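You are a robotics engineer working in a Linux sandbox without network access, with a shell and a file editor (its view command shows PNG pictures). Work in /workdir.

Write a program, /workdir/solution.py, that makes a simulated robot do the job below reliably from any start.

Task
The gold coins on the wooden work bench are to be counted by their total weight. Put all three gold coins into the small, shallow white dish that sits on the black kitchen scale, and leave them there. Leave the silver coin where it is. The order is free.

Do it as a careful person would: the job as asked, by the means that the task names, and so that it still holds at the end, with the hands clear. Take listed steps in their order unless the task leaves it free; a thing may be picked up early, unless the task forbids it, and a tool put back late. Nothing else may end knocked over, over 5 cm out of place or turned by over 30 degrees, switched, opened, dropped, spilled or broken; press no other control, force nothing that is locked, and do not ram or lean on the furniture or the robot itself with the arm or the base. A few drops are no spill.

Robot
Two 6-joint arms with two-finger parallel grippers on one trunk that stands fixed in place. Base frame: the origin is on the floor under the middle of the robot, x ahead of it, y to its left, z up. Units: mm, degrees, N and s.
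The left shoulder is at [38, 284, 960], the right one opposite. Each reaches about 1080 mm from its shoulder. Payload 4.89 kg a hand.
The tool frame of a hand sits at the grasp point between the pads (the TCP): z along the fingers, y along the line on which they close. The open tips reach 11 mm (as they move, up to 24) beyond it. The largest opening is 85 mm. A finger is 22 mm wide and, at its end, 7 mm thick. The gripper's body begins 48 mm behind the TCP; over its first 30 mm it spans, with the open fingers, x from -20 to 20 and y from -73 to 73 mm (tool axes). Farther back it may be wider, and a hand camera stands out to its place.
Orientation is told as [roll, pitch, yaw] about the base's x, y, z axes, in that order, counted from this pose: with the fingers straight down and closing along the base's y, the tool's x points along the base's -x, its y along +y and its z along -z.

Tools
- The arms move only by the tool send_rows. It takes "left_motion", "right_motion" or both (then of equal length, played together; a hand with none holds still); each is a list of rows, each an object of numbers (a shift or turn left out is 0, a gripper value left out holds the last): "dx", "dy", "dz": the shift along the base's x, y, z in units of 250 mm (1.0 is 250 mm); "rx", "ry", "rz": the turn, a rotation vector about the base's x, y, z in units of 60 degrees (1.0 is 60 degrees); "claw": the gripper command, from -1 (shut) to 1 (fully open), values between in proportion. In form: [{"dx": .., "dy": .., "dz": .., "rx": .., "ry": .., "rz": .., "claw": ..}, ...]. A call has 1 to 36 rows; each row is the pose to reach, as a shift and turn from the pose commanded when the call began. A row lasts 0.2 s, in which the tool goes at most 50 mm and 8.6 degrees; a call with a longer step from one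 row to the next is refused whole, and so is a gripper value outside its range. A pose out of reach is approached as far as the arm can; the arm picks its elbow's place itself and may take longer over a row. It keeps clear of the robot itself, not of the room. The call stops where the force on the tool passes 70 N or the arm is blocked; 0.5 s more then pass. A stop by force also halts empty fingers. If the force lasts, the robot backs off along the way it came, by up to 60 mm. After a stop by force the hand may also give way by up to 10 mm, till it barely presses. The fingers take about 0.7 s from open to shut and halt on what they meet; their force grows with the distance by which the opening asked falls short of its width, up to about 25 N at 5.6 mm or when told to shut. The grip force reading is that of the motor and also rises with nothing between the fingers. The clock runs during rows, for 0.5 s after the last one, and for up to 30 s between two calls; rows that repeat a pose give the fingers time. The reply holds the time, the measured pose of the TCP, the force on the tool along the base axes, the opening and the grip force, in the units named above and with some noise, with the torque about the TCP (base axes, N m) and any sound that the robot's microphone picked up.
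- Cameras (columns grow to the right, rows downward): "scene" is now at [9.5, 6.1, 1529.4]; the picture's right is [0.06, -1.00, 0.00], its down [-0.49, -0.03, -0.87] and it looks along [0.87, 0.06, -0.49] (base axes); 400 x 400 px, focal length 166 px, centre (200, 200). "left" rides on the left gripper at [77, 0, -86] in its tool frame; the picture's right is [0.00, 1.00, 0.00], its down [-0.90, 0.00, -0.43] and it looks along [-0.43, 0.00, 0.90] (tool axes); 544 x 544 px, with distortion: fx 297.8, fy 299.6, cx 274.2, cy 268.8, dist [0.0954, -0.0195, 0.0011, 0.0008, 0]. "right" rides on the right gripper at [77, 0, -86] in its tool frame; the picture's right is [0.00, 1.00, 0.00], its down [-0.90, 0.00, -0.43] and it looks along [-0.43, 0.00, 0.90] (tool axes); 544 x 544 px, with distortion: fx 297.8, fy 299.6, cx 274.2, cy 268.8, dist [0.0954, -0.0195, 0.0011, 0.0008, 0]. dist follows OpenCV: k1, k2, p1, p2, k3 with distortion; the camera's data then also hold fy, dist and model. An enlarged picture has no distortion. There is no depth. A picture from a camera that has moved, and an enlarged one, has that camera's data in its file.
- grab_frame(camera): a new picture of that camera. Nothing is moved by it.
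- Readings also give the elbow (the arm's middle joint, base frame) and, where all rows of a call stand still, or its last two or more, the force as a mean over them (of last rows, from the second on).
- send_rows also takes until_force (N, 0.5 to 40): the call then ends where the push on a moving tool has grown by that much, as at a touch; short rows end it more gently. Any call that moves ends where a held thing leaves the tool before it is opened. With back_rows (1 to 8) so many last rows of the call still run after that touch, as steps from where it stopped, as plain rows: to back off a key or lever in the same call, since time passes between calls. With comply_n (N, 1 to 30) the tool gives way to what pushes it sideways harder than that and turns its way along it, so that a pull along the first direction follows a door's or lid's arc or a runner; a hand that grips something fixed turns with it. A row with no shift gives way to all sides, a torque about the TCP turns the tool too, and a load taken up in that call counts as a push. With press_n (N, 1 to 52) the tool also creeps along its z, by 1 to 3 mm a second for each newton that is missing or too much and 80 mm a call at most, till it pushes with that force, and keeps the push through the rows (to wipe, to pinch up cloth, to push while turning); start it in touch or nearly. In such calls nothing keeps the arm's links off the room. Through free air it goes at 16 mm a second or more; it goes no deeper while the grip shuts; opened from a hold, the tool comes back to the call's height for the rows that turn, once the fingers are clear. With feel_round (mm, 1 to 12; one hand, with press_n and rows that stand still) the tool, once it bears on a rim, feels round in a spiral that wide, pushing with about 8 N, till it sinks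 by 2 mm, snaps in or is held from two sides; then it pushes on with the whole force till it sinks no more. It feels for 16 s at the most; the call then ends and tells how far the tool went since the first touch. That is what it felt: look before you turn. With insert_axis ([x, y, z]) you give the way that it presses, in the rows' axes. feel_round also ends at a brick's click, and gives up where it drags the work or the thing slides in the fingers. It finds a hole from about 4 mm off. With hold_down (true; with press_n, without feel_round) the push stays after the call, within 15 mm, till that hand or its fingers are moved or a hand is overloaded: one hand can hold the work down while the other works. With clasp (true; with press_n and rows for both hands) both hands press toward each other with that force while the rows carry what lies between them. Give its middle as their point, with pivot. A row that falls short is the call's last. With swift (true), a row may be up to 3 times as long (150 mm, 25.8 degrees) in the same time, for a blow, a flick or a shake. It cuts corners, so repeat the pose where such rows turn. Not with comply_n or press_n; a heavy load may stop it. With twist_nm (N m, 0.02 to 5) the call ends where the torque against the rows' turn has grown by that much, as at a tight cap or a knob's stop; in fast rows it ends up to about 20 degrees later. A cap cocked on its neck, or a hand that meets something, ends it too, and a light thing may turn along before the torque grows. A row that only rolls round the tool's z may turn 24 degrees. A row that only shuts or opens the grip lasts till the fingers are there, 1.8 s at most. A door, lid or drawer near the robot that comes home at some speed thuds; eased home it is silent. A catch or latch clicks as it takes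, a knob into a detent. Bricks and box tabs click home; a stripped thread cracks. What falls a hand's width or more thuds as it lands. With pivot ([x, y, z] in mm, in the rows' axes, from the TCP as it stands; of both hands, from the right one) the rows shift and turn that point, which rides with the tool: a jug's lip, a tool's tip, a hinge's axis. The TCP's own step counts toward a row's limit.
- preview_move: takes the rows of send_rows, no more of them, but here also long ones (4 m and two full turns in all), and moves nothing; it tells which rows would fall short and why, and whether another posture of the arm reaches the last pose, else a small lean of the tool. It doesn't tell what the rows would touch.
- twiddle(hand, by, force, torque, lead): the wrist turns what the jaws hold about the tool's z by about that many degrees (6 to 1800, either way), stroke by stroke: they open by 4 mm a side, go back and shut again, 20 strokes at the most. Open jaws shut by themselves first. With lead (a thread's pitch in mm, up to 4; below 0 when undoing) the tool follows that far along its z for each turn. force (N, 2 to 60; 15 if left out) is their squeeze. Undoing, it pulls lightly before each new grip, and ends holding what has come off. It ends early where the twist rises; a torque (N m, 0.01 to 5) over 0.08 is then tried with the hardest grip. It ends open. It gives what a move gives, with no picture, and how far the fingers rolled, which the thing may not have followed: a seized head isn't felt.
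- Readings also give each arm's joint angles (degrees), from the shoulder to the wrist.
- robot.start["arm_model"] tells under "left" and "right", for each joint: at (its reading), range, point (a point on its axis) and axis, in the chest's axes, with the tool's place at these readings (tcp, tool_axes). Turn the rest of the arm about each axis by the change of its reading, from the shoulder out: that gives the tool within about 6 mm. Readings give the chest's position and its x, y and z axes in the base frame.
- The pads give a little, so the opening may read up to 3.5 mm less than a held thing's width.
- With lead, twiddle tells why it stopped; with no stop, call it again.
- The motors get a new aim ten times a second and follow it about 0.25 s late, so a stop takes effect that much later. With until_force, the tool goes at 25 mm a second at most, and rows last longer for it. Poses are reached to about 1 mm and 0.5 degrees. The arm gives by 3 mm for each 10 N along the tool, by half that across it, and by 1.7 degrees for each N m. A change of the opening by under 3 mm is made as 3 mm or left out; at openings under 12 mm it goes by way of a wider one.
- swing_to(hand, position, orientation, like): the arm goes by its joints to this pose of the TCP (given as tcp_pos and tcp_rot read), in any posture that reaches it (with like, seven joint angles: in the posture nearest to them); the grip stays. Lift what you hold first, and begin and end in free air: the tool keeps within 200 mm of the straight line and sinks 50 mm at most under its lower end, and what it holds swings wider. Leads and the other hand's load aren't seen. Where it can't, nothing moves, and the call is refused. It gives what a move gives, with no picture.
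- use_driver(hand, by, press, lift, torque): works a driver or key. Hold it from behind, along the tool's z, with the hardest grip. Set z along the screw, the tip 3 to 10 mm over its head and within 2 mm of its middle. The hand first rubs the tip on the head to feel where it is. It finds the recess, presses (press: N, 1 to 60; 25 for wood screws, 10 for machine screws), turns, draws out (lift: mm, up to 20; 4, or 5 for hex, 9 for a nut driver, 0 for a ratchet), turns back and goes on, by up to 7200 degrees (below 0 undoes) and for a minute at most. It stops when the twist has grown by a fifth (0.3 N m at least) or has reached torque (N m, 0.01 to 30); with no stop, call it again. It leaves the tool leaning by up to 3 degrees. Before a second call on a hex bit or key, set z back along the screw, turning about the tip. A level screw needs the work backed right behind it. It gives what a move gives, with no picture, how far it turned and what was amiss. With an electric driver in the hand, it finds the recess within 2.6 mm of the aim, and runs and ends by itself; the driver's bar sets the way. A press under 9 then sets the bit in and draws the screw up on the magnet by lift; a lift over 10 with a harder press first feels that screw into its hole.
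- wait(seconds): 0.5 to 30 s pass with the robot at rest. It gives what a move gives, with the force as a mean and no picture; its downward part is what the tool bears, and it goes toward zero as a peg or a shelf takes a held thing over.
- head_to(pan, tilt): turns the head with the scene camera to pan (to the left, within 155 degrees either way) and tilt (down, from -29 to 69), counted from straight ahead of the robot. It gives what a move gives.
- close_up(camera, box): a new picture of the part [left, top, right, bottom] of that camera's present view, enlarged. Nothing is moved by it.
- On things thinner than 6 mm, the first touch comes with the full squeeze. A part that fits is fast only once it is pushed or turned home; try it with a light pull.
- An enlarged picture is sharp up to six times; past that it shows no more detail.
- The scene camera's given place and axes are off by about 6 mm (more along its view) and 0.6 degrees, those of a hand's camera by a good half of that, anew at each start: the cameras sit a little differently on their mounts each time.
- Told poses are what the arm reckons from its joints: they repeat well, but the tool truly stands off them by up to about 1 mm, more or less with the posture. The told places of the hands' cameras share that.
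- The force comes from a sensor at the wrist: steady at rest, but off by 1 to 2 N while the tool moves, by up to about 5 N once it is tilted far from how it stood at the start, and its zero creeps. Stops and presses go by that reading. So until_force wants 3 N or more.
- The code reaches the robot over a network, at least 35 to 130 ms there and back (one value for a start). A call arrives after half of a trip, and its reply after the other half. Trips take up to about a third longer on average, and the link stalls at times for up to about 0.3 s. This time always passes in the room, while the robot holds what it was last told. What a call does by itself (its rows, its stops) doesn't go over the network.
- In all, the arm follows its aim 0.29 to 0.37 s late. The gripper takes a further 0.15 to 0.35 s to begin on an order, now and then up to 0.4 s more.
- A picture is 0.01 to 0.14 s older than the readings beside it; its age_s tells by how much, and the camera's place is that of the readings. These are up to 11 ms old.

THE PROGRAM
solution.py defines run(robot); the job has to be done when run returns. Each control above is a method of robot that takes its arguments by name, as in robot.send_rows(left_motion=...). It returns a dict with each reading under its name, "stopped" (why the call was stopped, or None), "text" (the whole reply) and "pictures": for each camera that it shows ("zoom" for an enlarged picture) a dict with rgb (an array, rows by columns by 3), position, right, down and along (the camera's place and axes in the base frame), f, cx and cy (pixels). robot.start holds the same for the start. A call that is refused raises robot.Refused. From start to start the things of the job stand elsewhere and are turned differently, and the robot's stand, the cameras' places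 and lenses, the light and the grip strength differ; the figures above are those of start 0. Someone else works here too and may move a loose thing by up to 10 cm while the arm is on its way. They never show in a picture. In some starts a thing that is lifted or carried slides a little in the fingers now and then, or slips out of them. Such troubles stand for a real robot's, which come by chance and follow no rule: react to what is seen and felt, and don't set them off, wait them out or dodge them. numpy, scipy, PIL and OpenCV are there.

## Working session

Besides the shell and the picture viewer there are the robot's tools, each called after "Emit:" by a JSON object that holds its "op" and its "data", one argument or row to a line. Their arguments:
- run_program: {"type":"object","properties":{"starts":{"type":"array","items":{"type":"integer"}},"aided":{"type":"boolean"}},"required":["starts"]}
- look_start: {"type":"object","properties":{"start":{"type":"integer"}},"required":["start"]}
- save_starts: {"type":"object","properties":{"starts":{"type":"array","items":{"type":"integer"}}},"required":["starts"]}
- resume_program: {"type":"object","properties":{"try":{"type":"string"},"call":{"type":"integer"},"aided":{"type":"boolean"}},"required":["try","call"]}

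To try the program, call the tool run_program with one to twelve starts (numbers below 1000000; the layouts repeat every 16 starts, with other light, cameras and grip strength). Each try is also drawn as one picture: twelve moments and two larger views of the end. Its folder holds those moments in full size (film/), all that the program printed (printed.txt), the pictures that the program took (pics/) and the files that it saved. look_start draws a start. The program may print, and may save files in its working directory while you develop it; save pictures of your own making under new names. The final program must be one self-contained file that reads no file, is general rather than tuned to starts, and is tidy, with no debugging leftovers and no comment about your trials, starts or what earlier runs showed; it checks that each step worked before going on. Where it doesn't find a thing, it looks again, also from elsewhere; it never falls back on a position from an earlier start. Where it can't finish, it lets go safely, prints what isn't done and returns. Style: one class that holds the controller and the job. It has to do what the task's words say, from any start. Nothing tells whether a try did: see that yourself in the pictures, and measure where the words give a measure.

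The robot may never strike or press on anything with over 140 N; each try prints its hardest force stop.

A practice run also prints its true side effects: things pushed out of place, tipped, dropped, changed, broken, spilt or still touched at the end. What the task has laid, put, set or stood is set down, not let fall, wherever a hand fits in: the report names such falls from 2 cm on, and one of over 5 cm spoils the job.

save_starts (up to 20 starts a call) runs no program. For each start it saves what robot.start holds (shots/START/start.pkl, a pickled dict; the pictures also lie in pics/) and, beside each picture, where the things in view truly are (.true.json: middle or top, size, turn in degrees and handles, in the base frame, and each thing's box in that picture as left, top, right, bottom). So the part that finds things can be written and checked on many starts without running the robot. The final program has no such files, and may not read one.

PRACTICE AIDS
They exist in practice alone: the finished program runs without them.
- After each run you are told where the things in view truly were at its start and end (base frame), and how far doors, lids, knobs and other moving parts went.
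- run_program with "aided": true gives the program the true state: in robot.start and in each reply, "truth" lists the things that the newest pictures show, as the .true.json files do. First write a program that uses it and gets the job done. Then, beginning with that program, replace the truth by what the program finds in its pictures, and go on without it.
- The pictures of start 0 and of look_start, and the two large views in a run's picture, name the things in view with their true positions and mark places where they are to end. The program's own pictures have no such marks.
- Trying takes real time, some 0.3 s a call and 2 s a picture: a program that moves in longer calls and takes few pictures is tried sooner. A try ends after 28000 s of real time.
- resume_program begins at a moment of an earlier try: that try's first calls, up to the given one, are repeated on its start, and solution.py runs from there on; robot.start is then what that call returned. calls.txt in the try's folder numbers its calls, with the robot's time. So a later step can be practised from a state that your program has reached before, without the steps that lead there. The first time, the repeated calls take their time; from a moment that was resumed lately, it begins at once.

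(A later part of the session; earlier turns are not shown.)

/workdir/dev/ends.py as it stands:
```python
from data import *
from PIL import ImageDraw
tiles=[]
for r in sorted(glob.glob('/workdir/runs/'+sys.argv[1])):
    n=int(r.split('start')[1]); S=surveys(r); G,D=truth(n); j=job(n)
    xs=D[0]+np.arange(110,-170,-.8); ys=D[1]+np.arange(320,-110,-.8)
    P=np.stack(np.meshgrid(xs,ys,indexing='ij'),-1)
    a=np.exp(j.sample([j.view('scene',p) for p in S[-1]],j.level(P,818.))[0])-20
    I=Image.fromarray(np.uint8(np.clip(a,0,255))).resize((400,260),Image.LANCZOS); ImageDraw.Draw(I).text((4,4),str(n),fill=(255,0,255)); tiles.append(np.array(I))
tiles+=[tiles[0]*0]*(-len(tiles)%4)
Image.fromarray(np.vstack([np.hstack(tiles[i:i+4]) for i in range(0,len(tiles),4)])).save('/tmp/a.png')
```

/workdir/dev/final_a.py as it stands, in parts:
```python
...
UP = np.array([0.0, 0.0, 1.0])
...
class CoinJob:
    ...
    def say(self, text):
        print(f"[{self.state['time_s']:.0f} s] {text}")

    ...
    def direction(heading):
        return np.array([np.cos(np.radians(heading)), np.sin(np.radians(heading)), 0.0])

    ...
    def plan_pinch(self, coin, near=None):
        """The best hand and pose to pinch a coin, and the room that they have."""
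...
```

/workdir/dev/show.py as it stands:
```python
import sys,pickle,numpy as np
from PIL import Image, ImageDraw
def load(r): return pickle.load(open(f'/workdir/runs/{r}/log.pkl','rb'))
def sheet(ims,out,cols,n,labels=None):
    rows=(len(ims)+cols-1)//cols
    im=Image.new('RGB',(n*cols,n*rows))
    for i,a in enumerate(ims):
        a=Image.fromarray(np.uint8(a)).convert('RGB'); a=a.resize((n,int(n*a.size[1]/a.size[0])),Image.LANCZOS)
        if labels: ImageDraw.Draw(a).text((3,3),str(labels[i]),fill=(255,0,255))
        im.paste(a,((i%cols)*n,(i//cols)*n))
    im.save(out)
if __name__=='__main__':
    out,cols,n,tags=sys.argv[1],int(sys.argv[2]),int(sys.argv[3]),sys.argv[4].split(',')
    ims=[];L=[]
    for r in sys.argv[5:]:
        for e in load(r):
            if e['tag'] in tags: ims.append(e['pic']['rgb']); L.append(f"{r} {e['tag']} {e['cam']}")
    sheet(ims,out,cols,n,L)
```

Emit:
{"op": "run_program", "data": {
  "starts": [1232,1233,1234,1235,1236,1237,1238,1239,1240,1241,1242,1243],
  "aided": false
}}

```text
start 1232: the program ran to its end; ended at 145 s after 90 calls; force stops 0; side effects: none; picture: runs/028_start1232/film.png
truly, at the start (base frame, mm): coin middle [750.0, -134.0, 801.0], turned -146.0 degrees; cake dish top [808.0, 0.0, 822.0], turned -90.0 degrees; coin middle [813.0, 149.0, 801.0], turned 116.0 degrees; coin middle [885.0, -233.0, 801.0], turned 12.0 degrees; coin middle [728.0, 270.0, 801.0], turned -90.0 degrees; kitchen scale tare button middle [702.0, -55.0, 819.0], slid to -0.0 (shut 0.0, open 2.0)
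truly, at the end (base frame, mm): coin middle [807.0, -1.0, 823.0], turned -145.0 degrees; cake dish top [808.0, 0.0, 822.0], turned -90.0 degrees; coin middle [807.0, 2.0, 825.0], turned 114.0 degrees; coin middle [806.0, 1.0, 827.0], turned 12.0 degrees; coin middle [728.0, 270.0, 801.0], turned -90.0 degrees
truly, parts that move: kitchen scale tare button slides from 0 (shut) to 2 (open) mm: -0 at the start, -0 to -0 on the way, -0 at the end; tea spoon drawer slides from 0 (shut) to 328 (open) mm: 0 at the start, 0 to 0 on the way, 0 at the end; cup sealer power switch turns from -10 (shut) to 10 (open) degrees: -10 at the start, -10 to -10 on the way, -10 at the end; cake press lever turns from 0 (shut) to 44 (open) degrees: -0 at the start, -0 to -0 on the way, -0 at the end; clip drawer slides from 0 (shut) to 328 (open) mm: 0 at the start, 0 to 0 on the way, 0 at the end; pastry tool drawer slides from 0 (shut) to 328 (open) mm: 0 at the start, 0 to 0 on the way, 0 at the end; cup sealer lever turns from 0 (shut) to 44 (open) degrees: -0 at the start, -0 to -0 on the way, -0 at the end; sesame mill drawer slides from 0 (shut) to 74 (open) mm: 0 at the start, 0 to 0 on the way, 0 at the end
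[55 s] Set a gold coin down in the dish.
[101 s] Set a gold coin down in the dish.
[141 s] Set a gold coin down in the dish.
[145 s] Done: all three gold coins are in the dish.

start 1233: the program ran to its end; ended at 122 s after 77 calls; force stops 0; side effects: none; picture: runs/028_start1233/film.png
truly, at the start (base frame, mm): coin middle [819.0, -270.0, 801.0], turned 46.0 degrees; cake dish top [920.0, -71.0, 822.0], turned -90.0 degrees; coin middle [805.0, 67.0, 801.0], turned -95.0 degrees; coin middle [912.0, -351.0, 801.0], turned -70.0 degrees; air conditioner panel colder button middle [407.0, -735.0, 1192.0], slid to -0.0 (shut 0.0, open 3.0); coin middle [840.0, 199.0, 801.0], turned -90.0 degrees
truly, at the end (base frame, mm): coin middle [917.0, -70.0, 825.0], turned 57.0 degrees; cake dish top [920.0, -71.0, 822.0], turned -90.0 degrees; coin middle [919.0, -71.0, 823.0], turned -102.0 degrees
truly, parts that move: air conditioner panel colder button slides from 0 (shut) to 3 (open) mm: -0 at the start, -0 to -0 on the way, -0 at the end; kitchen scale tare button slides from 0 (shut) to 2 (open) mm: -0 at the start, -0 to -0 on the way, -0 at the end; tea spoon drawer slides from 0 (shut) to 328 (open) mm: 0 at the start, 0 to 0 on the way, 0 at the end; cup sealer power switch turns from -10 (shut) to 10 (open) degrees: -10 at the start, -10 to -10 on the way, -10 at the end; cup sealer lever turns from 0 (shut) to 44 (open) degrees: -0 at the start, -0 to -0 on the way, -0 at the end; cake press lever turns from 0 (shut) to 44 (open) degrees: -0 at the start, -0 to -0 on the way, -0 at the end; pastry tool drawer slides from 0 (shut) to 328 (open) mm: 0 at the start, 0 to 0 on the way, 0 at the end; sesame mill drawer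 slides from 0 (shut) to 74 (open) mm: 0 at the start, 0 to 0 on the way, 0 at the end
[54 s] Set a gold coin down in the dish.
[86 s] Set a gold coin down in the dish.
[117 s] Set a gold coin down in the dish.
[121 s] Done: all three gold coins are in the dish.

start 1234: the program ran to its end; ended at 125 s after 80 calls; force stops 0; side effects: none; picture: runs/028_start1234/film.png
truly, at the start (base frame, mm): coin middle [745.0, -63.0, 801.0], turned 90.0 degrees; cake dish top [870.0, 149.0, 822.0], turned -90.0 degrees; coin middle [739.0, 386.0, 801.0], turned -33.0 degrees; coin middle [869.0, -95.0, 801.0], turned 131.0 degrees; coin middle [790.0, 419.0, 801.0], turned -90.0 degrees; kitchen scale tare button middle [764.0, 94.0, 819.0], slid to -0.0 (shut 0.0, open 2.0); kitchen scale middle [850.0, 149.0, 809.0], turned -90.0 degrees; sauce dish middle [870.0, 149.0, 830.0], turned -90.0 degrees; stiff noodle dough bar middle [950.0, 360.0, 821.0], turned -86.0 degrees
truly, at the end (base frame, mm): coin middle [868.0, 149.0, 825.0], turned 126.0 degrees; cake dish top [870.0, 149.0, 822.0], turned -90.0 degrees; coin middle [868.0, 147.0, 827.0], turned -35.0 degrees; coin middle [868.0, 148.0, 823.0], turned 170.0 degrees
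truly, parts that move: kitchen scale tare button slides from 0 (shut) to 2 (open) mm: -0 at the start, -0 to -0 on the way, -0 at the end; tea spoon drawer slides from 0 (shut) to 328 (open) mm: 0 at the start, 0 to 0 on the way, 0 at the end; cake press lever turns from 0 (shut) to 44 (open) degrees: -0 at the start, -0 to -0 on the way, -0 at the end; pastry tool drawer slides from 0 (shut) to 328 (open) mm: 0 at the start, 0 to 0 on the way, 0 at the end; cup sealer power switch turns from -10 (shut) to 10 (open) degrees: -10 at the start, -10 to -10 on the way, -10 at the end; cup sealer lever turns from 0 (shut) to 44 (open) degrees: -0 at the start, -0 to -0 on the way, -0 at the end; sesame mill drawer slides from 0 (shut) to 74 (open) mm: 0 at the start, 0 to 0 on the way, 0 at the end; clip drawer slides from 0 (shut) to 328 (open) mm: 0 at the start, 0 to 0 on the way, 0 at the end
[52 s] Set a gold coin down in the dish.
[84 s] Set a gold coin down in the dish.
[121 s] Set a gold coin down in the dish.
[125 s] Done: all three gold coins are in the dish.

start 1235: the program ran to its end; ended at 124 s after 77 calls; force stops 0; side effects: none; picture: runs/028_start1235/film.png
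truly, at the start (base frame, mm): coin middle [735.0, -321.0, 801.0], turned 19.0 degrees; cake dish top [870.0, -139.0, 822.0], turned -90.0 degrees; coin middle [797.0, 56.0, 801.0], turned -157.0 degrees; coin middle [890.0, -402.0, 801.0], turned -98.0 degrees; coin middle [790.0, 131.0, 801.0], turned -90.0 degrees; kitchen scale tare button middle [764.0, -194.0, 819.0], slid to -0.0 (shut 0.0, open 2.0); kitchen scale middle [850.0, -139.0, 809.0], turned -90.0 degrees; sauce dish middle [870.0, -139.0, 830.0], turned -90.0 degrees
truly, at the end (base frame, mm): coin middle [870.0, -138.0, 825.0], turned 18.0 degrees; cake dish top [870.0, -139.0, 822.0], turned -90.0 degrees; coin middle [867.0, -138.0, 823.0], turned 168.0 degrees; coin middle [870.0, -138.0, 827.0], turned -102.0 degrees
truly, parts that move: kitchen scale tare button slides from 0 (shut) to 2 (open) mm: -0 at the start, -0 to -0 on the way, -0 at the end; cup sealer power switch turns from -10 (shut) to 10 (open) degrees: -10 at the start, -10 to -10 on the way, -10 at the end; tea spoon drawer slides from 0 (shut) to 328 (open) mm: 0 at the start, 0 to 0 on the way, 0 at the end; cup sealer lever turns from 0 (shut) to 44 (open) degrees: -0 at the start, -0 to -0 on the way, -0 at the end; clip drawer slides from 0 (shut) to 328 (open) mm: 0 at the start, 0 to 0 on the way, 0 at the end; cake press lever turns from 0 (shut) to 44 (open) degrees: -0 at the start, -0 to -0 on the way, -0 at the end; pastry tool drawer slides from 0 (shut) to 328 (open) mm: 0 at the start, 0 to 0 on the way, 0 at the end
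[51 s] Set a gold coin down in the dish.
[88 s] Set a gold coin down in the dish.
[120 s] Set a gold coin down in the dish.
[124 s] Done: all three gold coins are in the dish.

start 1236: the program ran to its end; ended at 145 s after 85 calls; force stops 0; side effects: none; picture: runs/028_start1236/film.png
truly, at the start (base frame, mm): coin middle [613.0, -113.0, 801.0], turned 10.0 degrees; cake dish top [752.0, 50.0, 822.0], turned -90.0 degrees; coin middle [736.0, 271.0, 801.0], turned -165.0 degrees; coin middle [786.0, -209.0, 801.0], turned 67.0 degrees; coin middle [672.0, 320.0, 801.0], turned -90.0 degrees; sauce dish middle [752.0, 50.0, 830.0], turned -90.0 degrees; kitchen scale middle [732.0, 50.0, 809.0], turned -90.0 degrees; kitchen scale tare button middle [646.0, -5.0, 819.0], slid to -0.0 (shut 0.0, open 2.0); stiff noodle dough bar middle [900.0, 360.0, 821.0], turned -86.0 degrees; takeaway cup middle [930.0, -340.0, 848.0], turned -90.0 degrees; takeaway cup middle [930.0, -440.0, 848.0], turned -90.0 degrees; stiff noodle dough bar middle [955.0, 360.0, 821.0], turned -91.0 degrees
truly, at the end (base frame, mm): coin middle [753.0, 51.0, 823.0], turned 11.0 degrees; cake dish top [752.0, 50.0, 822.0], turned -90.0 degrees; coin middle [731.0, 58.0, 830.0], turned 6.0 degrees; coin middle [752.0, 51.0, 825.0], turned 68.0 degrees; coin middle [672.0, 320.0, 801.0], turned -90.0 degrees
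truly, parts that move: kitchen scale tare button slides from 0 (shut) to 2 (open) mm: -0 at the start, -0 to -0 on the way, -0 at the end; tea spoon drawer slides from 0 (shut) to 328 (open) mm: 0 at the start, 0 to 0 on the way, 0 at the end; cup sealer power switch turns from -10 (shut) to 10 (open) degrees: -10 at the start, -10 to -10 on the way, -10 at the end; cake press lever turns from 0 (shut) to 44 (open) degrees: -0 at the start, -0 to -0 on the way, -0 at the end; clip drawer slides from 0 (shut) to 328 (open) mm: 0 at the start, 0 to 0 on the way, 0 at the end; pastry tool drawer slides from 0 (shut) to 328 (open) mm: 0 at the start, 0 to 0 on the way, 0 at the end; noodle press crank turns from 0 (shut) to 360 (open) degrees: 0 at the start, 0 to 0 on the way, 0 at the end; cup sealer lever turns from 0 (shut) to 44 (open) degrees: -0 at the start, -0 to -0 on the way, -0 at the end
[47 s] Set a gold coin down in the dish.
[77 s] Setback: the coin slipped out of the fingers
[106 s] Set a gold coin down in the dish.
[145 s] Done: all three gold coins are in the dish.

start 1237: the program ran to its end; ended at 128 s after 83 calls; force stops 0; side effects: none; picture: runs/028_start1237/film.png
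truly, at the start (base frame, mm): coin middle [731.0, -49.0, 801.0], turned 149.0 degrees; cake dish top [920.0, 7.0, 822.0], turned -90.0 degrees; coin middle [754.0, 133.0, 801.0], turned -126.0 degrees; coin middle [860.0, -223.0, 801.0], turned -100.0 degrees; coin middle [840.0, 277.0, 801.0], turned -90.0 degrees; kitchen scale tare button middle [814.0, -48.0, 819.0], slid to -0.0 (shut 0.0, open 2.0)
truly, at the end (base frame, mm): coin middle [919.0, 8.0, 823.0], turned 164.0 degrees; cake dish top [920.0, 7.0, 822.0], turned -90.0 degrees; coin middle [917.0, 7.0, 825.0], turned -146.0 degrees; coin middle [919.0, 7.0, 827.0], turned -74.0 degrees
truly, parts that move: kitchen scale tare button slides from 0 (shut) to 2 (open) mm: -0 at the start, -0 to -0 on the way, -0 at the end; tea spoon drawer slides from 0 (shut) to 328 (open) mm: 0 at the start, 0 to 0 on the way, 0 at the end; cup sealer power switch turns from -10 (shut) to 10 (open) degrees: -10 at the start, -10 to -10 on the way, -10 at the end; cake press lever turns from 0 (shut) to 44 (open) degrees: -0 at the start, -0 to -0 on the way, -0 at the end; sesame mill drawer slides from 0 (shut) to 74 (open) mm: 0 at the start, 0 to 0 on the way, 0 at the end; pastry tool drawer slides from 0 (shut) to 328 (open) mm: 0 at the start, 0 to 0 on the way, 0 at the end; cup sealer lever turns from 0 (shut) to 44 (open) degrees: -0 at the start, -0 to -0 on the way, -0 at the end; clip drawer slides from 0 (shut) to 328 (open) mm: 0 at the start, 0 to 0 on the way, 0 at the end
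[49 s] Set a gold coin down in the dish.
[89 s] Set a gold coin down in the dish.
[123 s] Set a gold coin down in the dish.
[128 s] Done: all three gold coins are in the dish.

start 1238: the program ran to its end; ended at 156 s after 87 calls; force stops 0; side effects: none; picture: runs/028_start1238/film.png
truly, at the start (base frame, mm): coin middle [738.0, -205.0, 801.0], turned 35.0 degrees; cake dish top [870.0, -27.0, 822.0], turned -90.0 degrees; coin middle [682.0, 182.0, 801.0], turned 172.0 degrees; coin middle [875.0, -288.0, 801.0], turned -108.0 degrees; coin middle [790.0, 243.0, 801.0], turned -90.0 degrees; kitchen scale tare button middle [764.0, -82.0, 819.0], slid to -0.0 (shut 0.0, open 2.0); sauce dish middle [870.0, -27.0, 830.0], turned -90.0 degrees; kitchen scale middle [850.0, -27.0, 809.0], turned -90.0 degrees
truly, at the end (base frame, mm): coin middle [866.0, -28.0, 823.0], turned 39.0 degrees; cake dish top [870.0, -27.0, 822.0], turned -90.0 degrees; coin middle [868.0, -28.0, 827.0], turned 164.0 degrees
truly, parts that move: kitchen scale tare button slides from 0 (shut) to 2 (open) mm: -0 at the start, -0 to -0 on the way, -0 at the end; tea spoon drawer slides from 0 (shut) to 328 (open) mm: 0 at the start, 0 to 0 on the way, 0 at the end; cup sealer power switch turns from -10 (shut) to 10 (open) degrees: -10 at the start, -10 to -10 on the way, -10 at the end; cake press lever turns from 0 (shut) to 44 (open) degrees: -0 at the start, -0 to -0 on the way, -0 at the end; cup sealer lever turns from 0 (shut) to 44 (open) degrees: -0 at the start, -0 to -0 on the way, -0 at the end; clip drawer slides from 0 (shut) to 328 (open) mm: 0 at the start, 0 to 0 on the way, 0 at the end; sesame mill drawer slides from 0 (shut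) to 74 (open) mm: 0 at the start, 0 to 0 on the way, 0 at the end; pastry tool drawer slides from 0 (shut) to 328 (open) mm: 0 at the start, 0 to 0 on the way, 0 at the end
[45 s] Setback: the coin slipped out of the fingers
[78 s] Set a gold coin down in the dish.
[115 s] Set a gold coin down in the dish.
[156 s] Done: all three gold coins are in the dish.

start 1239: the program ran to its end; ended at 169 s after 110 calls; force stops 0; side effects: none; picture: runs/028_start1239/film.png
truly, at the start (base frame, mm): coin middle [743.0, -332.0, 801.0], turned 74.0 degrees; cake dish top [920.0, -99.0, 822.0], turned -90.0 degrees; coin middle [739.0, 131.0, 801.0], turned 50.0 degrees; coin middle [868.0, -373.0, 801.0], turned -78.0 degrees; air conditioner panel colder button middle [407.0, -734.0, 1192.0], slid to -0.0 (shut 0.0, open 3.0)
truly, at the end (base frame, mm): coin middle [918.0, -101.0, 825.0], turned -75.0 degrees; cake dish top [920.0, -99.0, 822.0], turned -90.0 degrees; coin middle [918.0, -99.0, 827.0], turned 16.0 degrees; coin middle [919.0, -97.0, 823.0], turned -67.0 degrees
truly, parts that move: air conditioner panel colder button slides from 0 (shut) to 3 (open) mm: -0 at the start, -0 to -0 on the way, -0 at the end; kitchen scale tare button slides from 0 (shut) to 2 (open) mm: -0 at the start, -0 to -0 on the way, -0 at the end; tea spoon drawer slides from 0 (shut) to 328 (open) mm: 0 at the start, 0 to 0 on the way, 0 at the end; cup sealer power switch turns from -10 (shut) to 10 (open) degrees: -10 at the start, -10 to -10 on the way, -10 at the end; cup sealer lever turns from 0 (shut) to 44 (open) degrees: -0 at the start, -0 to -0 on the way, -0 at the end; cake press lever turns from 0 (shut) to 44 (open) degrees: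 -0 at the start, -0 to -0 on the way, -0 at the end; sesame mill drawer slides from 0 (shut) to 74 (open) mm: 0 at the start, 0 to 0 on the way, 0 at the end; clip drawer slides from 0 (shut) to 328 (open) mm: 0 at the start, 0 to 0 on the way, 0 at the end
[52 s] Set a gold coin down in the dish.
[87 s] Setback: the coin slipped out of the fingers
[123 s] Set a gold coin down in the dish.
[164 s] Set a gold coin down in the dish.
[168 s] Done: all three gold coins are in the dish.

start 1240: the program ran to its end; ended at 124 s after 77 calls; force stops 0; side effects: none; picture: runs/028_start1240/film.png
truly, at the start (base frame, mm): coin middle [680.0, -232.0, 801.0], turned 164.0 degrees; cake dish top [870.0, 17.0, 822.0], turned -90.0 degrees; coin middle [714.0, 136.0, 801.0], turned -113.0 degrees; coin middle [847.0, -326.0, 801.0], turned 124.0 degrees; kitchen scale tare button middle [764.0, -38.0, 819.0], slid to -0.0 (shut 0.0, open 2.0); kitchen scale middle [850.0, 17.0, 809.0], turned -90.0 degrees; sauce dish middle [870.0, 17.0, 830.0], turned -90.0 degrees
truly, at the end (base frame, mm): coin middle [868.0, 19.0, 825.0], turned 174.0 degrees; cake dish top [870.0, 17.0, 822.0], turned -90.0 degrees; coin middle [869.0, 16.0, 823.0], turned -108.0 degrees
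truly, parts that move: kitchen scale tare button slides from 0 (shut) to 2 (open) mm: -0 at the start, -0 to -0 on the way, -0 at the end; tea spoon drawer slides from 0 (shut) to 328 (open) mm: 0 at the start, 0 to 0 on the way, 0 at the end; cup sealer power switch turns from -10 (shut) to 10 (open) degrees: -10 at the start, -10 to -10 on the way, -10 at the end; cake press lever turns from 0 (shut) to 44 (open) degrees: -0 at the start, -0 to -0 on the way, -0 at the end; cup sealer lever turns from 0 (shut) to 44 (open) degrees: -0 at the start, -0 to -0 on the way, -0 at the end; sesame mill drawer slides from 0 (shut) to 74 (open) mm: 0 at the start, 0 to 0 on the way, 0 at the end; sesame mill crank turns from 0 (shut) to 360 (open) degrees: -0 at the start, -0 to -0 on the way, -0 at the end; pastry tool drawer slides from 0 (shut) to 328 (open) mm: 0 at the start, 0 to 0 on the way, 0 at the end
[49 s] Set a gold coin down in the dish.
[87 s] Set a gold coin down in the dish.
[119 s] Set a gold coin down in the dish.
[124 s] Done: all three gold coins are in the dish.

start 1241: the program ran to its end; ended at 125 s after 80 calls; force stops 0; side effects: none; picture: runs/028_start1241/film.png
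truly, at the start (base frame, mm): coin middle [712.0, -153.0, 801.0], turned -109.0 degrees; cake dish top [798.0, 50.0, 822.0], turned -90.0 degrees; coin middle [666.0, 196.0, 801.0], turned -71.0 degrees; coin middle [734.0, -239.0, 801.0], turned -21.0 degrees; coin middle [718.0, 320.0, 801.0], turned -90.0 degrees; kitchen scale tare button middle [692.0, -5.0, 819.0], slid to -0.0 (shut 0.0, open 2.0); sauce dish middle [798.0, 50.0, 830.0], turned -90.0 degrees; kitchen scale middle [778.0, 50.0, 809.0], turned -90.0 degrees; stiff noodle dough bar middle [950.0, 360.0, 821.0], turned -86.0 degrees
truly, at the end (base frame, mm): cake dish top [798.0, 50.0, 822.0], turned -90.0 degrees; coin middle [796.0, 49.0, 823.0], turned -69.0 degrees; coin middle [718.0, 320.0, 801.0], turned -90.0 degrees
truly, parts that move: kitchen scale tare button slides from 0 (shut) to 2 (open) mm: -0 at the start, -0 to -0 on the way, -0 at the end; tea spoon drawer slides from 0 (shut) to 328 (open) mm: 0 at the start, 0 to 0 on the way, 0 at the end; cup sealer power switch turns from -10 (shut) to 10 (open) degrees: -10 at the start, -10 to -10 on the way, -10 at the end; pastry tool drawer slides from 0 (shut) to 328 (open) mm: 0 at the start, 0 to 0 on the way, 0 at the end; cake press lever turns from 0 (shut) to 44 (open) degrees: -0 at the start, -0 to -0 on the way, -0 at the end; clip drawer slides from 0 (shut) to 328 (open) mm: 0 at the start, 0 to 0 on the way, 0 at the end
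[48 s] Set a gold coin down in the dish.
[84 s] Set a gold coin down in the dish.
[120 s] Set a gold coin down in the dish.
[124 s] Done: all three gold coins are in the dish.

start 1242: the program ran to its end; ended at 121 s after 80 calls; force stops 0; side effects: none; picture: runs/028_start1242/film.png
truly, at the start (base frame, mm): coin middle [751.0, -210.0, 801.0], turned -78.0 degrees; cake dish top [920.0, 38.0, 822.0], turned -90.0 degrees; coin middle [850.0, 221.0, 801.0], turned -113.0 degrees; coin middle [896.0, -262.0, 801.0], turned -165.0 degrees; coin middle [840.0, 308.0, 801.0], turned -90.0 degrees
truly, at the end (base frame, mm): coin middle [917.0, 37.0, 825.0], turned -47.0 degrees; cake dish top [920.0, 38.0, 822.0], turned -90.0 degrees; coin middle [919.0, 37.0, 823.0], turned -128.0 degrees; coin middle [917.0, 37.0, 827.0], turned -131.0 degrees
truly, parts that move: kitchen scale tare button slides from 0 (shut) to 2 (open) mm: -0 at the start, -0 to -0 on the way, -0 at the end; tea spoon drawer slides from 0 (shut) to 328 (open) mm: 0 at the start, 0 to 0 on the way, 0 at the end; cup sealer power switch turns from -10 (shut) to 10 (open) degrees: -10 at the start, -10 to -10 on the way, -10 at the end; cake press lever turns from 0 (shut) to 44 (open) degrees: -0 at the start, -0 to -0 on the way, -0 at the end; sesame mill drawer slides from 0 (shut) to 74 (open) mm: 0 at the start, 0 to 0 on the way, 0 at the end; pastry tool drawer slides from 0 (shut) to 328 (open) mm: 0 at the start, 0 to 0 on the way, 0 at the end; noodle press crank turns from 0 (shut) to 360 (open) degrees: 0 at the start, 0 to 0 on the way, 0 at the end; clip drawer slides from 0 (shut) to 328 (open) mm: 0 at the start, 0 to 0 on the way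, 0 at the end
[49 s] Set a gold coin down in the dish.
[85 s] Set a gold coin down in the dish.
[116 s] Set a gold coin down in the dish.
[121 s] Done: all three gold coins are in the dish.

start 1243: the program ran to its end; ended at 127 s after 80 calls; force stops 0; side effects: none; picture: runs/028_start1243/film.png
truly, at the start (base frame, mm): coin middle [896.0, 3.0, 801.0], turned -39.0 degrees; cake dish top [920.0, 153.0, 822.0], turned -90.0 degrees; coin middle [723.0, 256.0, 801.0], turned -86.0 degrees; coin middle [913.0, -191.0, 801.0], turned 71.0 degrees; kitchen scale tare button middle [814.0, 98.0, 819.0], slid to -0.0 (shut 0.0, open 2.0)
truly, at the end (base frame, mm): coin middle [918.0, 152.0, 823.0], turned -41.0 degrees; cake dish top [920.0, 153.0, 822.0], turned -90.0 degrees; coin middle [919.0, 152.0, 825.0], turned -88.0 degrees; coin middle [918.0, 154.0, 827.0], turned 116.0 degrees
truly, parts that move: kitchen scale tare button slides from 0 (shut) to 2 (open) mm: -0 at the start, -0 to -0 on the way, -0 at the end; tea spoon drawer slides from 0 (shut) to 328 (open) mm: 0 at the start, 0 to 0 on the way, 0 at the end; cake press lever turns from 0 (shut) to 44 (open) degrees: -0 at the start, -0 to -0 on the way, -0 at the end; cup sealer power switch turns from -10 (shut) to 10 (open) degrees: -10 at the start, -10 to -10 on the way, -10 at the end; pastry tool drawer slides from 0 (shut) to 328 (open) mm: 0 at the start, 0 to 0 on the way, 0 at the end; cup sealer lever turns from 0 (shut) to 44 (open) degrees: -0 at the start, -0 to -0 on the way, -0 at the end; sesame mill drawer slides from 0 (shut) to 74 (open) mm: 0 at the start, 0 to 0 on the way, 0 at the end; clip drawer slides from 0 (shut) to 328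 (open) mm: 0 at the start, 0 to 0 on the way, 0 at the end
[49 s] Set a gold coin down in the dish.
[83 s] Set a gold coin down in the dish.
[122 s] Set a gold coin down in the dish.
[127 s] Done: all three gold coins are in the dish.
```

```bash
cd /workdir/dev && python ends.py '028_*'; sed -n 38,62p ../runs/028_start1236/calls.txt | tr '\n' ';'; echo; ls ../runs/028_start1236/pics/*.png | xargs -n1 basename | tr '\n' ' '
```

```text
38 59.8 s close_up;39 60.4 s close_up;40 60.4 s close_up;41 61.9 s send_rows;42 64.8 s send_rows;43 67.5 s send_rows;44 67.5 s close_up;45 67.6 s close_up;46 69.8 s send_rows;47 71.1 s send_rows;48 74.7 s send_rows;49 77.0 s send_rows;50 80.9 s send_rows;51 80.9 s close_up;52 81.0 s close_up;53 81.0 s close_up;54 85.1 s send_rows;55 85.1 s close_up;56 85.2 s close_up;57 86.8 s send_rows;58 89.6 s send_rows;59 92.1 s send_rows;60 92.1 s close_up;61 92.2 s close_up;62 94.7 s send_rows;
000_left.png 000_right.png 000_scene.png 005_scene.png 006_zoom.png 007_zoom.png 008_zoom.png 012_zoom.png 013_zoom.png 016_zoom.png 017_zoom.png 018_zoom.png 020_zoom.png 021_zoom.png 027_zoom.png 028_zoom.png 033_zoom.png 041_zoom.png 042_zoom.png 043_zoom.png 047_zoom.png 048_zoom.png 049_zoom.png 054_zoom.png 055_zoom.png 063_zoom.png 064_zoom.png 065_zoom.png 068_zoom.png 069_zoom.png 074_zoom.png 075_zoom.png 080_zoom.png 087_zoom.png 088_zoom.png 089_zoom.png 092_zoom.png 096_zoom.png 100_zoom.png 104_zoom.png 
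```

View /tmp/a.png

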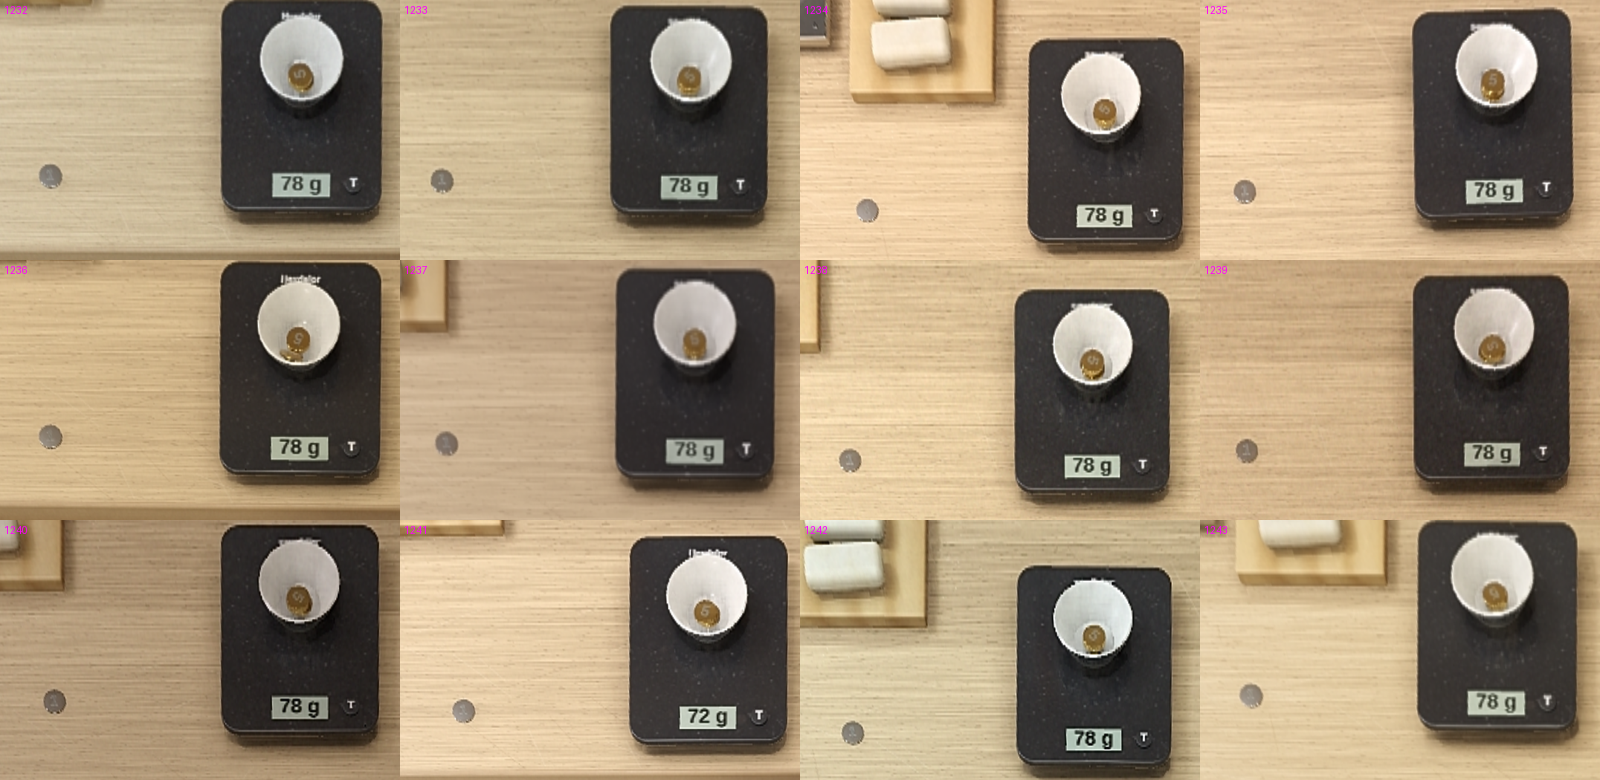

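```bash
cd /workdir/dev && ls ../runs/028_start1241/pics/*.png | xargs -n1 basename | tr '\n' ' '; echo; tail -22 ../runs/028_start1241/calls.txt | tr '\n' ';'; echo; grep -n -A16 'def surveys' data.py; ls ../runs/028_start1241/film | tr '\n' ' '
```

```text
000_left.png 000_right.png 000_scene.png 005_scene.png 006_zoom.png 007_zoom.png 008_zoom.png 012_zoom.png 013_zoom.png 016_zoom.png 017_zoom.png 018_zoom.png 020_zoom.png 021_zoom.png 027_zoom.png 028_zoom.png 033_zoom.png 041_zoom.png 042_zoom.png 043_zoom.png 047_zoom.png 048_zoom.png 049_zoom.png 055_zoom.png 056_zoom.png 061_zoom.png 069_zoom.png 070_zoom.png 071_zoom.png 073_zoom.png 074_zoom.png 080_zoom.png 083_zoom.png 084_zoom.png 090_zoom.png 097_zoom.png 098_zoom.png 100_zoom.png 
59 93.1 s close_up;60 93.2 s close_up;61 94.7 s send_rows;62 97.7 s send_rows;63 100.4 s send_rows;64 100.6 s close_up;65 101.7 s send_rows;66 103.8 s send_rows;67 103.9 s close_up;68 104.1 s close_up;69 106.5 s send_rows;70 107.8 s send_rows;71 112.2 s send_rows;72 112.4 s close_up;73 113.8 s send_rows;74 115.5 s send_rows;75 118.3 s send_rows;76 119.8 s send_rows;77 124.2 s send_rows;78 124.3 s close_up;79 124.5 s close_up;80 124.6 s close_up;
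9:def surveys(run):
10-    ps=[p for p in zooms(run) if p['position'][2]>1400]; out=[]; i=0
11-    while i+2<len(ps):
12-        if ps[i+2]['n']==ps[i]['n']+2: out.append(ps[i:i+3]); i+=3
13-        else: i+=1
14-    return out
15-def truth(n):
16-    C={};D=None
17-    for m in range(n%16,160,16):
18-        for f in glob.glob(f'/workdir/shots/{m}/pics/*.true.json'):
19-            for t in json.load(open(f))['things']:
20-                if t['name']=='cake dish': D=np.array(t['top'],float)
21-                if t['name']=='coin' and abs(t['yaw']+90)>.3: C[tuple(np.round(np.array(t['centre'])/5))]=np.array(t['centre'],float)
22-    G=[]
23-    for c in C.values():
24-        if all(np.linalg.norm(c-g)>10 for g in G): G.append(c)
25-    return G,D
00_0s.png 01_6s.png 02_21s.png 03_33s.png 04_47s.png 05_58s.png 06_69s.png 07_83s.png 08_95s.png 09_106s.png 10_118s.png 11_125s.png 
```

```bash
cd /workdir/runs/028_start1241/pics && python -c "
from PIL import Image, ImageDraw
out=Image.new('RGB',(1200,400))
for i,n in enumerate(['070','090','098']):
    I=Image.open(n+'_zoom.png').convert('RGB'); w=I.size[0]
    if n!='090': I=I.crop((int(w*.2),int(w*.3),int(w*.65),int(w*.75)))
    I=I.resize((400,400),Image.LANCZOS); ImageDraw.Draw(I).text((4,4),n,fill=(255,0,255)); out.paste(I,(400*i,0))
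out.save('/tmp/b.png')"
cd /workdir/dev && sed -i "s/for p in S\[-1\]\]/for p in [p for p in zooms(r) if p['position'][2]>1400][-3:]]/" ends.py && grep -c 'zooms(r)' ends.py
```

```text
1
```

View /tmp/b.png

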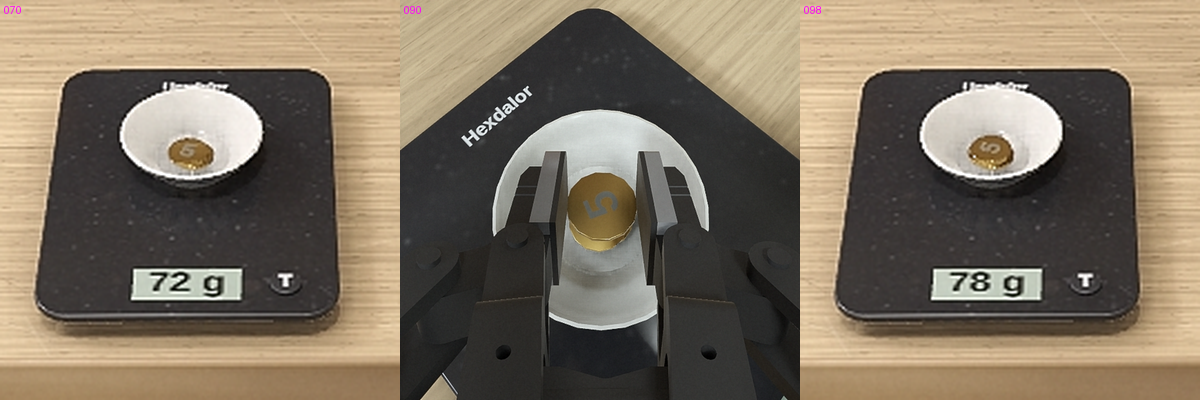

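```bash
cd /workdir && cmp solution.py dev/final_a.py && cat > dev/stale.py <<'EOF'


class Stale(CoinJob):
    """Harness: the coin is not where the program last saw it, at two different stages."""
    stage = 0

    def fetch(self, coin):
        if self.stage == 0:
            self.stage = 1
            moved = coin + [-55, 30 * np.sign(coin[1] - self.dish[1]), 0]
            self.gold = [moved if c is coin else c for c in self.gold]
            coin = moved
            self.say(f"HARNESS stale before the look: {coin.round()}")
        super().fetch(coin)

    def inspect(self, hand, pose, coin):
        coin, flat = super().inspect(hand, pose, coin)
        if self.stage == 1 and self.set_down == 1:
            self.stage = 2
            coin = coin + [-30, 25 * np.sign(coin[1] - self.dish[1]), 0]
            self.say(f"HARNESS stale after the look: {coin.round()}")
        elif self.stage == 2 and self.set_down == 2:
            self.stage = 3
            hand, pose, _ = self.plan_pinch(coin, near=(hand, pose))
            coin = coin + 19 * np.cross(UP, self.direction(pose[3]))
            self.say(f"HARNESS coin under a finger: {coin.round()}")
        return coin, flat


def run(robot):
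    Stale(robot).run()
EOF
cat dev/final_a.py dev/stale.py > solution.py
```

```text
(no output)
```

Emit:
{"op": "run_program", "data": {
  "starts": [4,9,14],
  "aided": true
}}

```text
start 4: the program ran to its end; ended at 198 s after 122 calls; force stops 0; side effects: none; picture: runs/029_start4/film.png
truly, at the start (base frame, mm): coin middle [613.0, -113.0, 801.0], turned 10.0 degrees; cake dish top [752.0, 50.0, 822.0], turned -90.0 degrees; coin middle [736.0, 271.0, 801.0], turned -165.0 degrees; coin middle [786.0, -209.0, 801.0], turned 67.0 degrees; coin middle [672.0, 320.0, 801.0], turned -90.0 degrees; kitchen scale tare button middle [646.0, -5.0, 819.0], slid to -0.0 (shut 0.0, open 2.0); kitchen scale middle [732.0, 50.0, 809.0], turned -90.0 degrees; sauce dish middle [752.0, 50.0, 830.0], turned -90.0 degrees
truly, at the end (base frame, mm): cake dish top [752.0, 50.0, 822.0], turned -90.0 degrees; coin middle [751.0, 48.0, 827.0], turned -165.0 degrees; coin middle [672.0, 320.0, 801.0], turned -90.0 degrees
truly, parts that move: kitchen scale tare button slides from 0 (shut) to 2 (open) mm: -0 at the start, -0 to -0 on the way, -0 at the end; tea spoon drawer slides from 0 (shut) to 328 (open) mm: 0 at the start, 0 to 0 on the way, 0 at the end; cup sealer power switch turns from -10 (shut) to 10 (open) degrees: -10 at the start, -10 to -10 on the way, -10 at the end; cake press lever turns from 0 (shut) to 44 (open) degrees: -0 at the start, -0 to -0 on the way, -0 at the end; clip drawer slides from 0 (shut) to 328 (open) mm: 0 at the start, 0 to 0 on the way, 0 at the end; pastry tool drawer slides from 0 (shut) to 328 (open) mm: 0 at the start, 0 to 0 on the way, 0 at the end; noodle press crank turns from 0 (shut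) to 360 (open) degrees: 0 at the start, 0 to 0 on the way, 0 at the end; cup sealer lever turns from 0 (shut) to 44 (open) degrees: -0 at the start, -0 to -0 on the way, -0 at the end
[21 s] HARNESS stale before the look: [ 557. -142.  799.]
[25 s] Setback: the coin is not where it was seen
[55 s] Set a gold coin down in the dish.
[68 s] HARNESS stale after the look: [707. 297. 799.]
[89 s] Setback: the coin is not between the fingers
[120 s] Set a gold coin down in the dish.
[138 s] HARNESS coin under a finger: [723. 284. 799.]
[145 s] Setback: the coin is not between the fingers
[165 s] Slid a coin into the open.
[194 s] Set a gold coin down in the dish.
[198 s] Done: all three gold coins are in the dish.

start 9: the program ran to its end; ended at 189 s after 121 calls; force stops 0; side effects: none; picture: runs/029_start9/film.png
truly, at the start (base frame, mm): coin middle [712.0, -153.0, 801.0], turned -109.0 degrees; cake dish top [798.0, 50.0, 822.0], turned -90.0 degrees; coin middle [666.0, 196.0, 801.0], turned -71.0 degrees; coin middle [734.0, -239.0, 801.0], turned -21.0 degrees; kitchen scale tare button middle [692.0, -5.0, 819.0], slid to -0.0 (shut 0.0, open 2.0); sauce dish middle [798.0, 50.0, 830.0], turned -90.0 degrees; kitchen scale middle [778.0, 50.0, 809.0], turned -90.0 degrees; coin middle [718.0, 320.0, 801.0], turned -90.0 degrees
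truly, at the end (base frame, mm): coin middle [798.0, 53.0, 827.0], turned -109.0 degrees; cake dish top [798.0, 50.0, 822.0], turned -90.0 degrees; coin middle [797.0, 49.0, 823.0], turned -69.0 degrees; coin middle [718.0, 320.0, 801.0], turned -90.0 degrees
truly, parts that move: kitchen scale tare button slides from 0 (shut) to 2 (open) mm: -0 at the start, -0 to -0 on the way, -0 at the end; tea spoon drawer slides from 0 (shut) to 328 (open) mm: 0 at the start, 0 to 0 on the way, 0 at the end; cup sealer power switch turns from -10 (shut) to 10 (open) degrees: -10 at the start, -10 to -10 on the way, -10 at the end; pastry tool drawer slides from 0 (shut) to 328 (open) mm: 0 at the start, 0 to 0 on the way, 0 at the end; cake press lever turns from 0 (shut) to 44 (open) degrees: -0 at the start, -0 to -0 on the way, -0 at the end; clip drawer slides from 0 (shut) to 328 (open) mm: 0 at the start, 0 to 0 on the way, 0 at the end
[21 s] HARNESS stale before the look: [609. 223. 800.]
[26 s] Setback: the coin is not where it was seen
[56 s] Set a gold coin down in the dish.
[70 s] HARNESS stale after the look: [ 683. -177.  800.]
[79 s] Setback: the coin is not between the fingers
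[111 s] Set a gold coin down in the dish.
[120 s] HARNESS coin under a finger: [ 726. -138.  800.]
[128 s] Setback: the coin is not between the fingers
[150 s] Slid a coin into the open.
[184 s] Set a gold coin down in the dish.
[188 s] Done: all three gold coins are in the dish.

start 14: the program ran to its end; ended at 182 s after 124 calls; force stops 0; side effects: none; picture: runs/029_start14/film.png
truly, at the start (base frame, mm): coin middle [815.0, 0.0, 801.0], turned -154.0 degrees; cake dish top [870.0, 131.0, 822.0], turned -90.0 degrees; coin middle [811.0, 332.0, 801.0], turned -127.0 degrees; coin middle [878.0, -160.0, 801.0], turned -113.0 degrees; coin middle [790.0, 401.0, 801.0], turned -90.0 degrees; stiff noodle dough bar middle [950.0, 360.0, 821.0], turned -86.0 degrees; stiff noodle dough bar middle [1005.0, 360.0, 821.0], turned -91.0 degrees
truly, at the end (base frame, mm): cake dish top [870.0, 131.0, 822.0], turned -90.0 degrees; coin middle [868.0, 129.0, 827.0], turned -131.0 degrees; coin middle [790.0, 401.0, 801.0], turned -90.0 degrees
truly, parts that move: tea spoon drawer slides from 0 (shut) to 328 (open) mm: 0 at the start, 0 to 0 on the way, 0 at the end; cake press lever turns from 0 (shut) to 44 (open) degrees: -0 at the start, -0 to -0 on the way, -0 at the end; pastry tool drawer slides from 0 (shut) to 328 (open) mm: 0 at the start, 0 to 0 on the way, 0 at the end; cup sealer power switch turns from -10 (shut) to 10 (open) degrees: -10 at the start, -10 to -10 on the way, -10 at the end; kitchen scale tare button slides from 0 (shut) to 2 (open) mm: -0 at the start, -0 to -0 on the way, -0 at the end; sesame mill drawer slides from 0 (shut) to 74 (open) mm: 0 at the start, 0 to 0 on the way, 0 at the end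; noodle press crank turns from 0 (shut) to 360 (open) degrees: 0 at the start, 0 to 0 on the way, 0 at the end; cup sealer lever turns from 0 (shut) to 44 (open) degrees: -0 at the start, -0 to -0 on the way, -0 at the end
[22 s] HARNESS stale before the look: [759. -28. 798.]
[27 s] Setback: the coin is not where it was seen
[65 s] Set a gold coin down in the dish.
[73 s] HARNESS stale after the look: [781. 357. 800.]
[80 s] Setback: the coin is not between the fingers
[110 s] Set a gold coin down in the dish.
[119 s] HARNESS coin under a finger: [795. 343. 800.]
[126 s] Setback: the coin is not between the fingers
[146 s] Slid a coin into the open.
[178 s] Set a gold coin down in the dish.
[182 s] Done: all three gold coins are in the dish.
```

```bash
cd /workdir && cp dev/final_a.py solution.py
```

```text
(no output)
```

```bash
cd /workdir && cmp solution.py runs/028_start1243/solution.py && echo same-as-tested && grep -c -E 'HARNESS|DEV' solution.py; tail -4 solution.py
```

```text
same-as-tested
0


def run(robot):
    CoinJob(robot).run()
```

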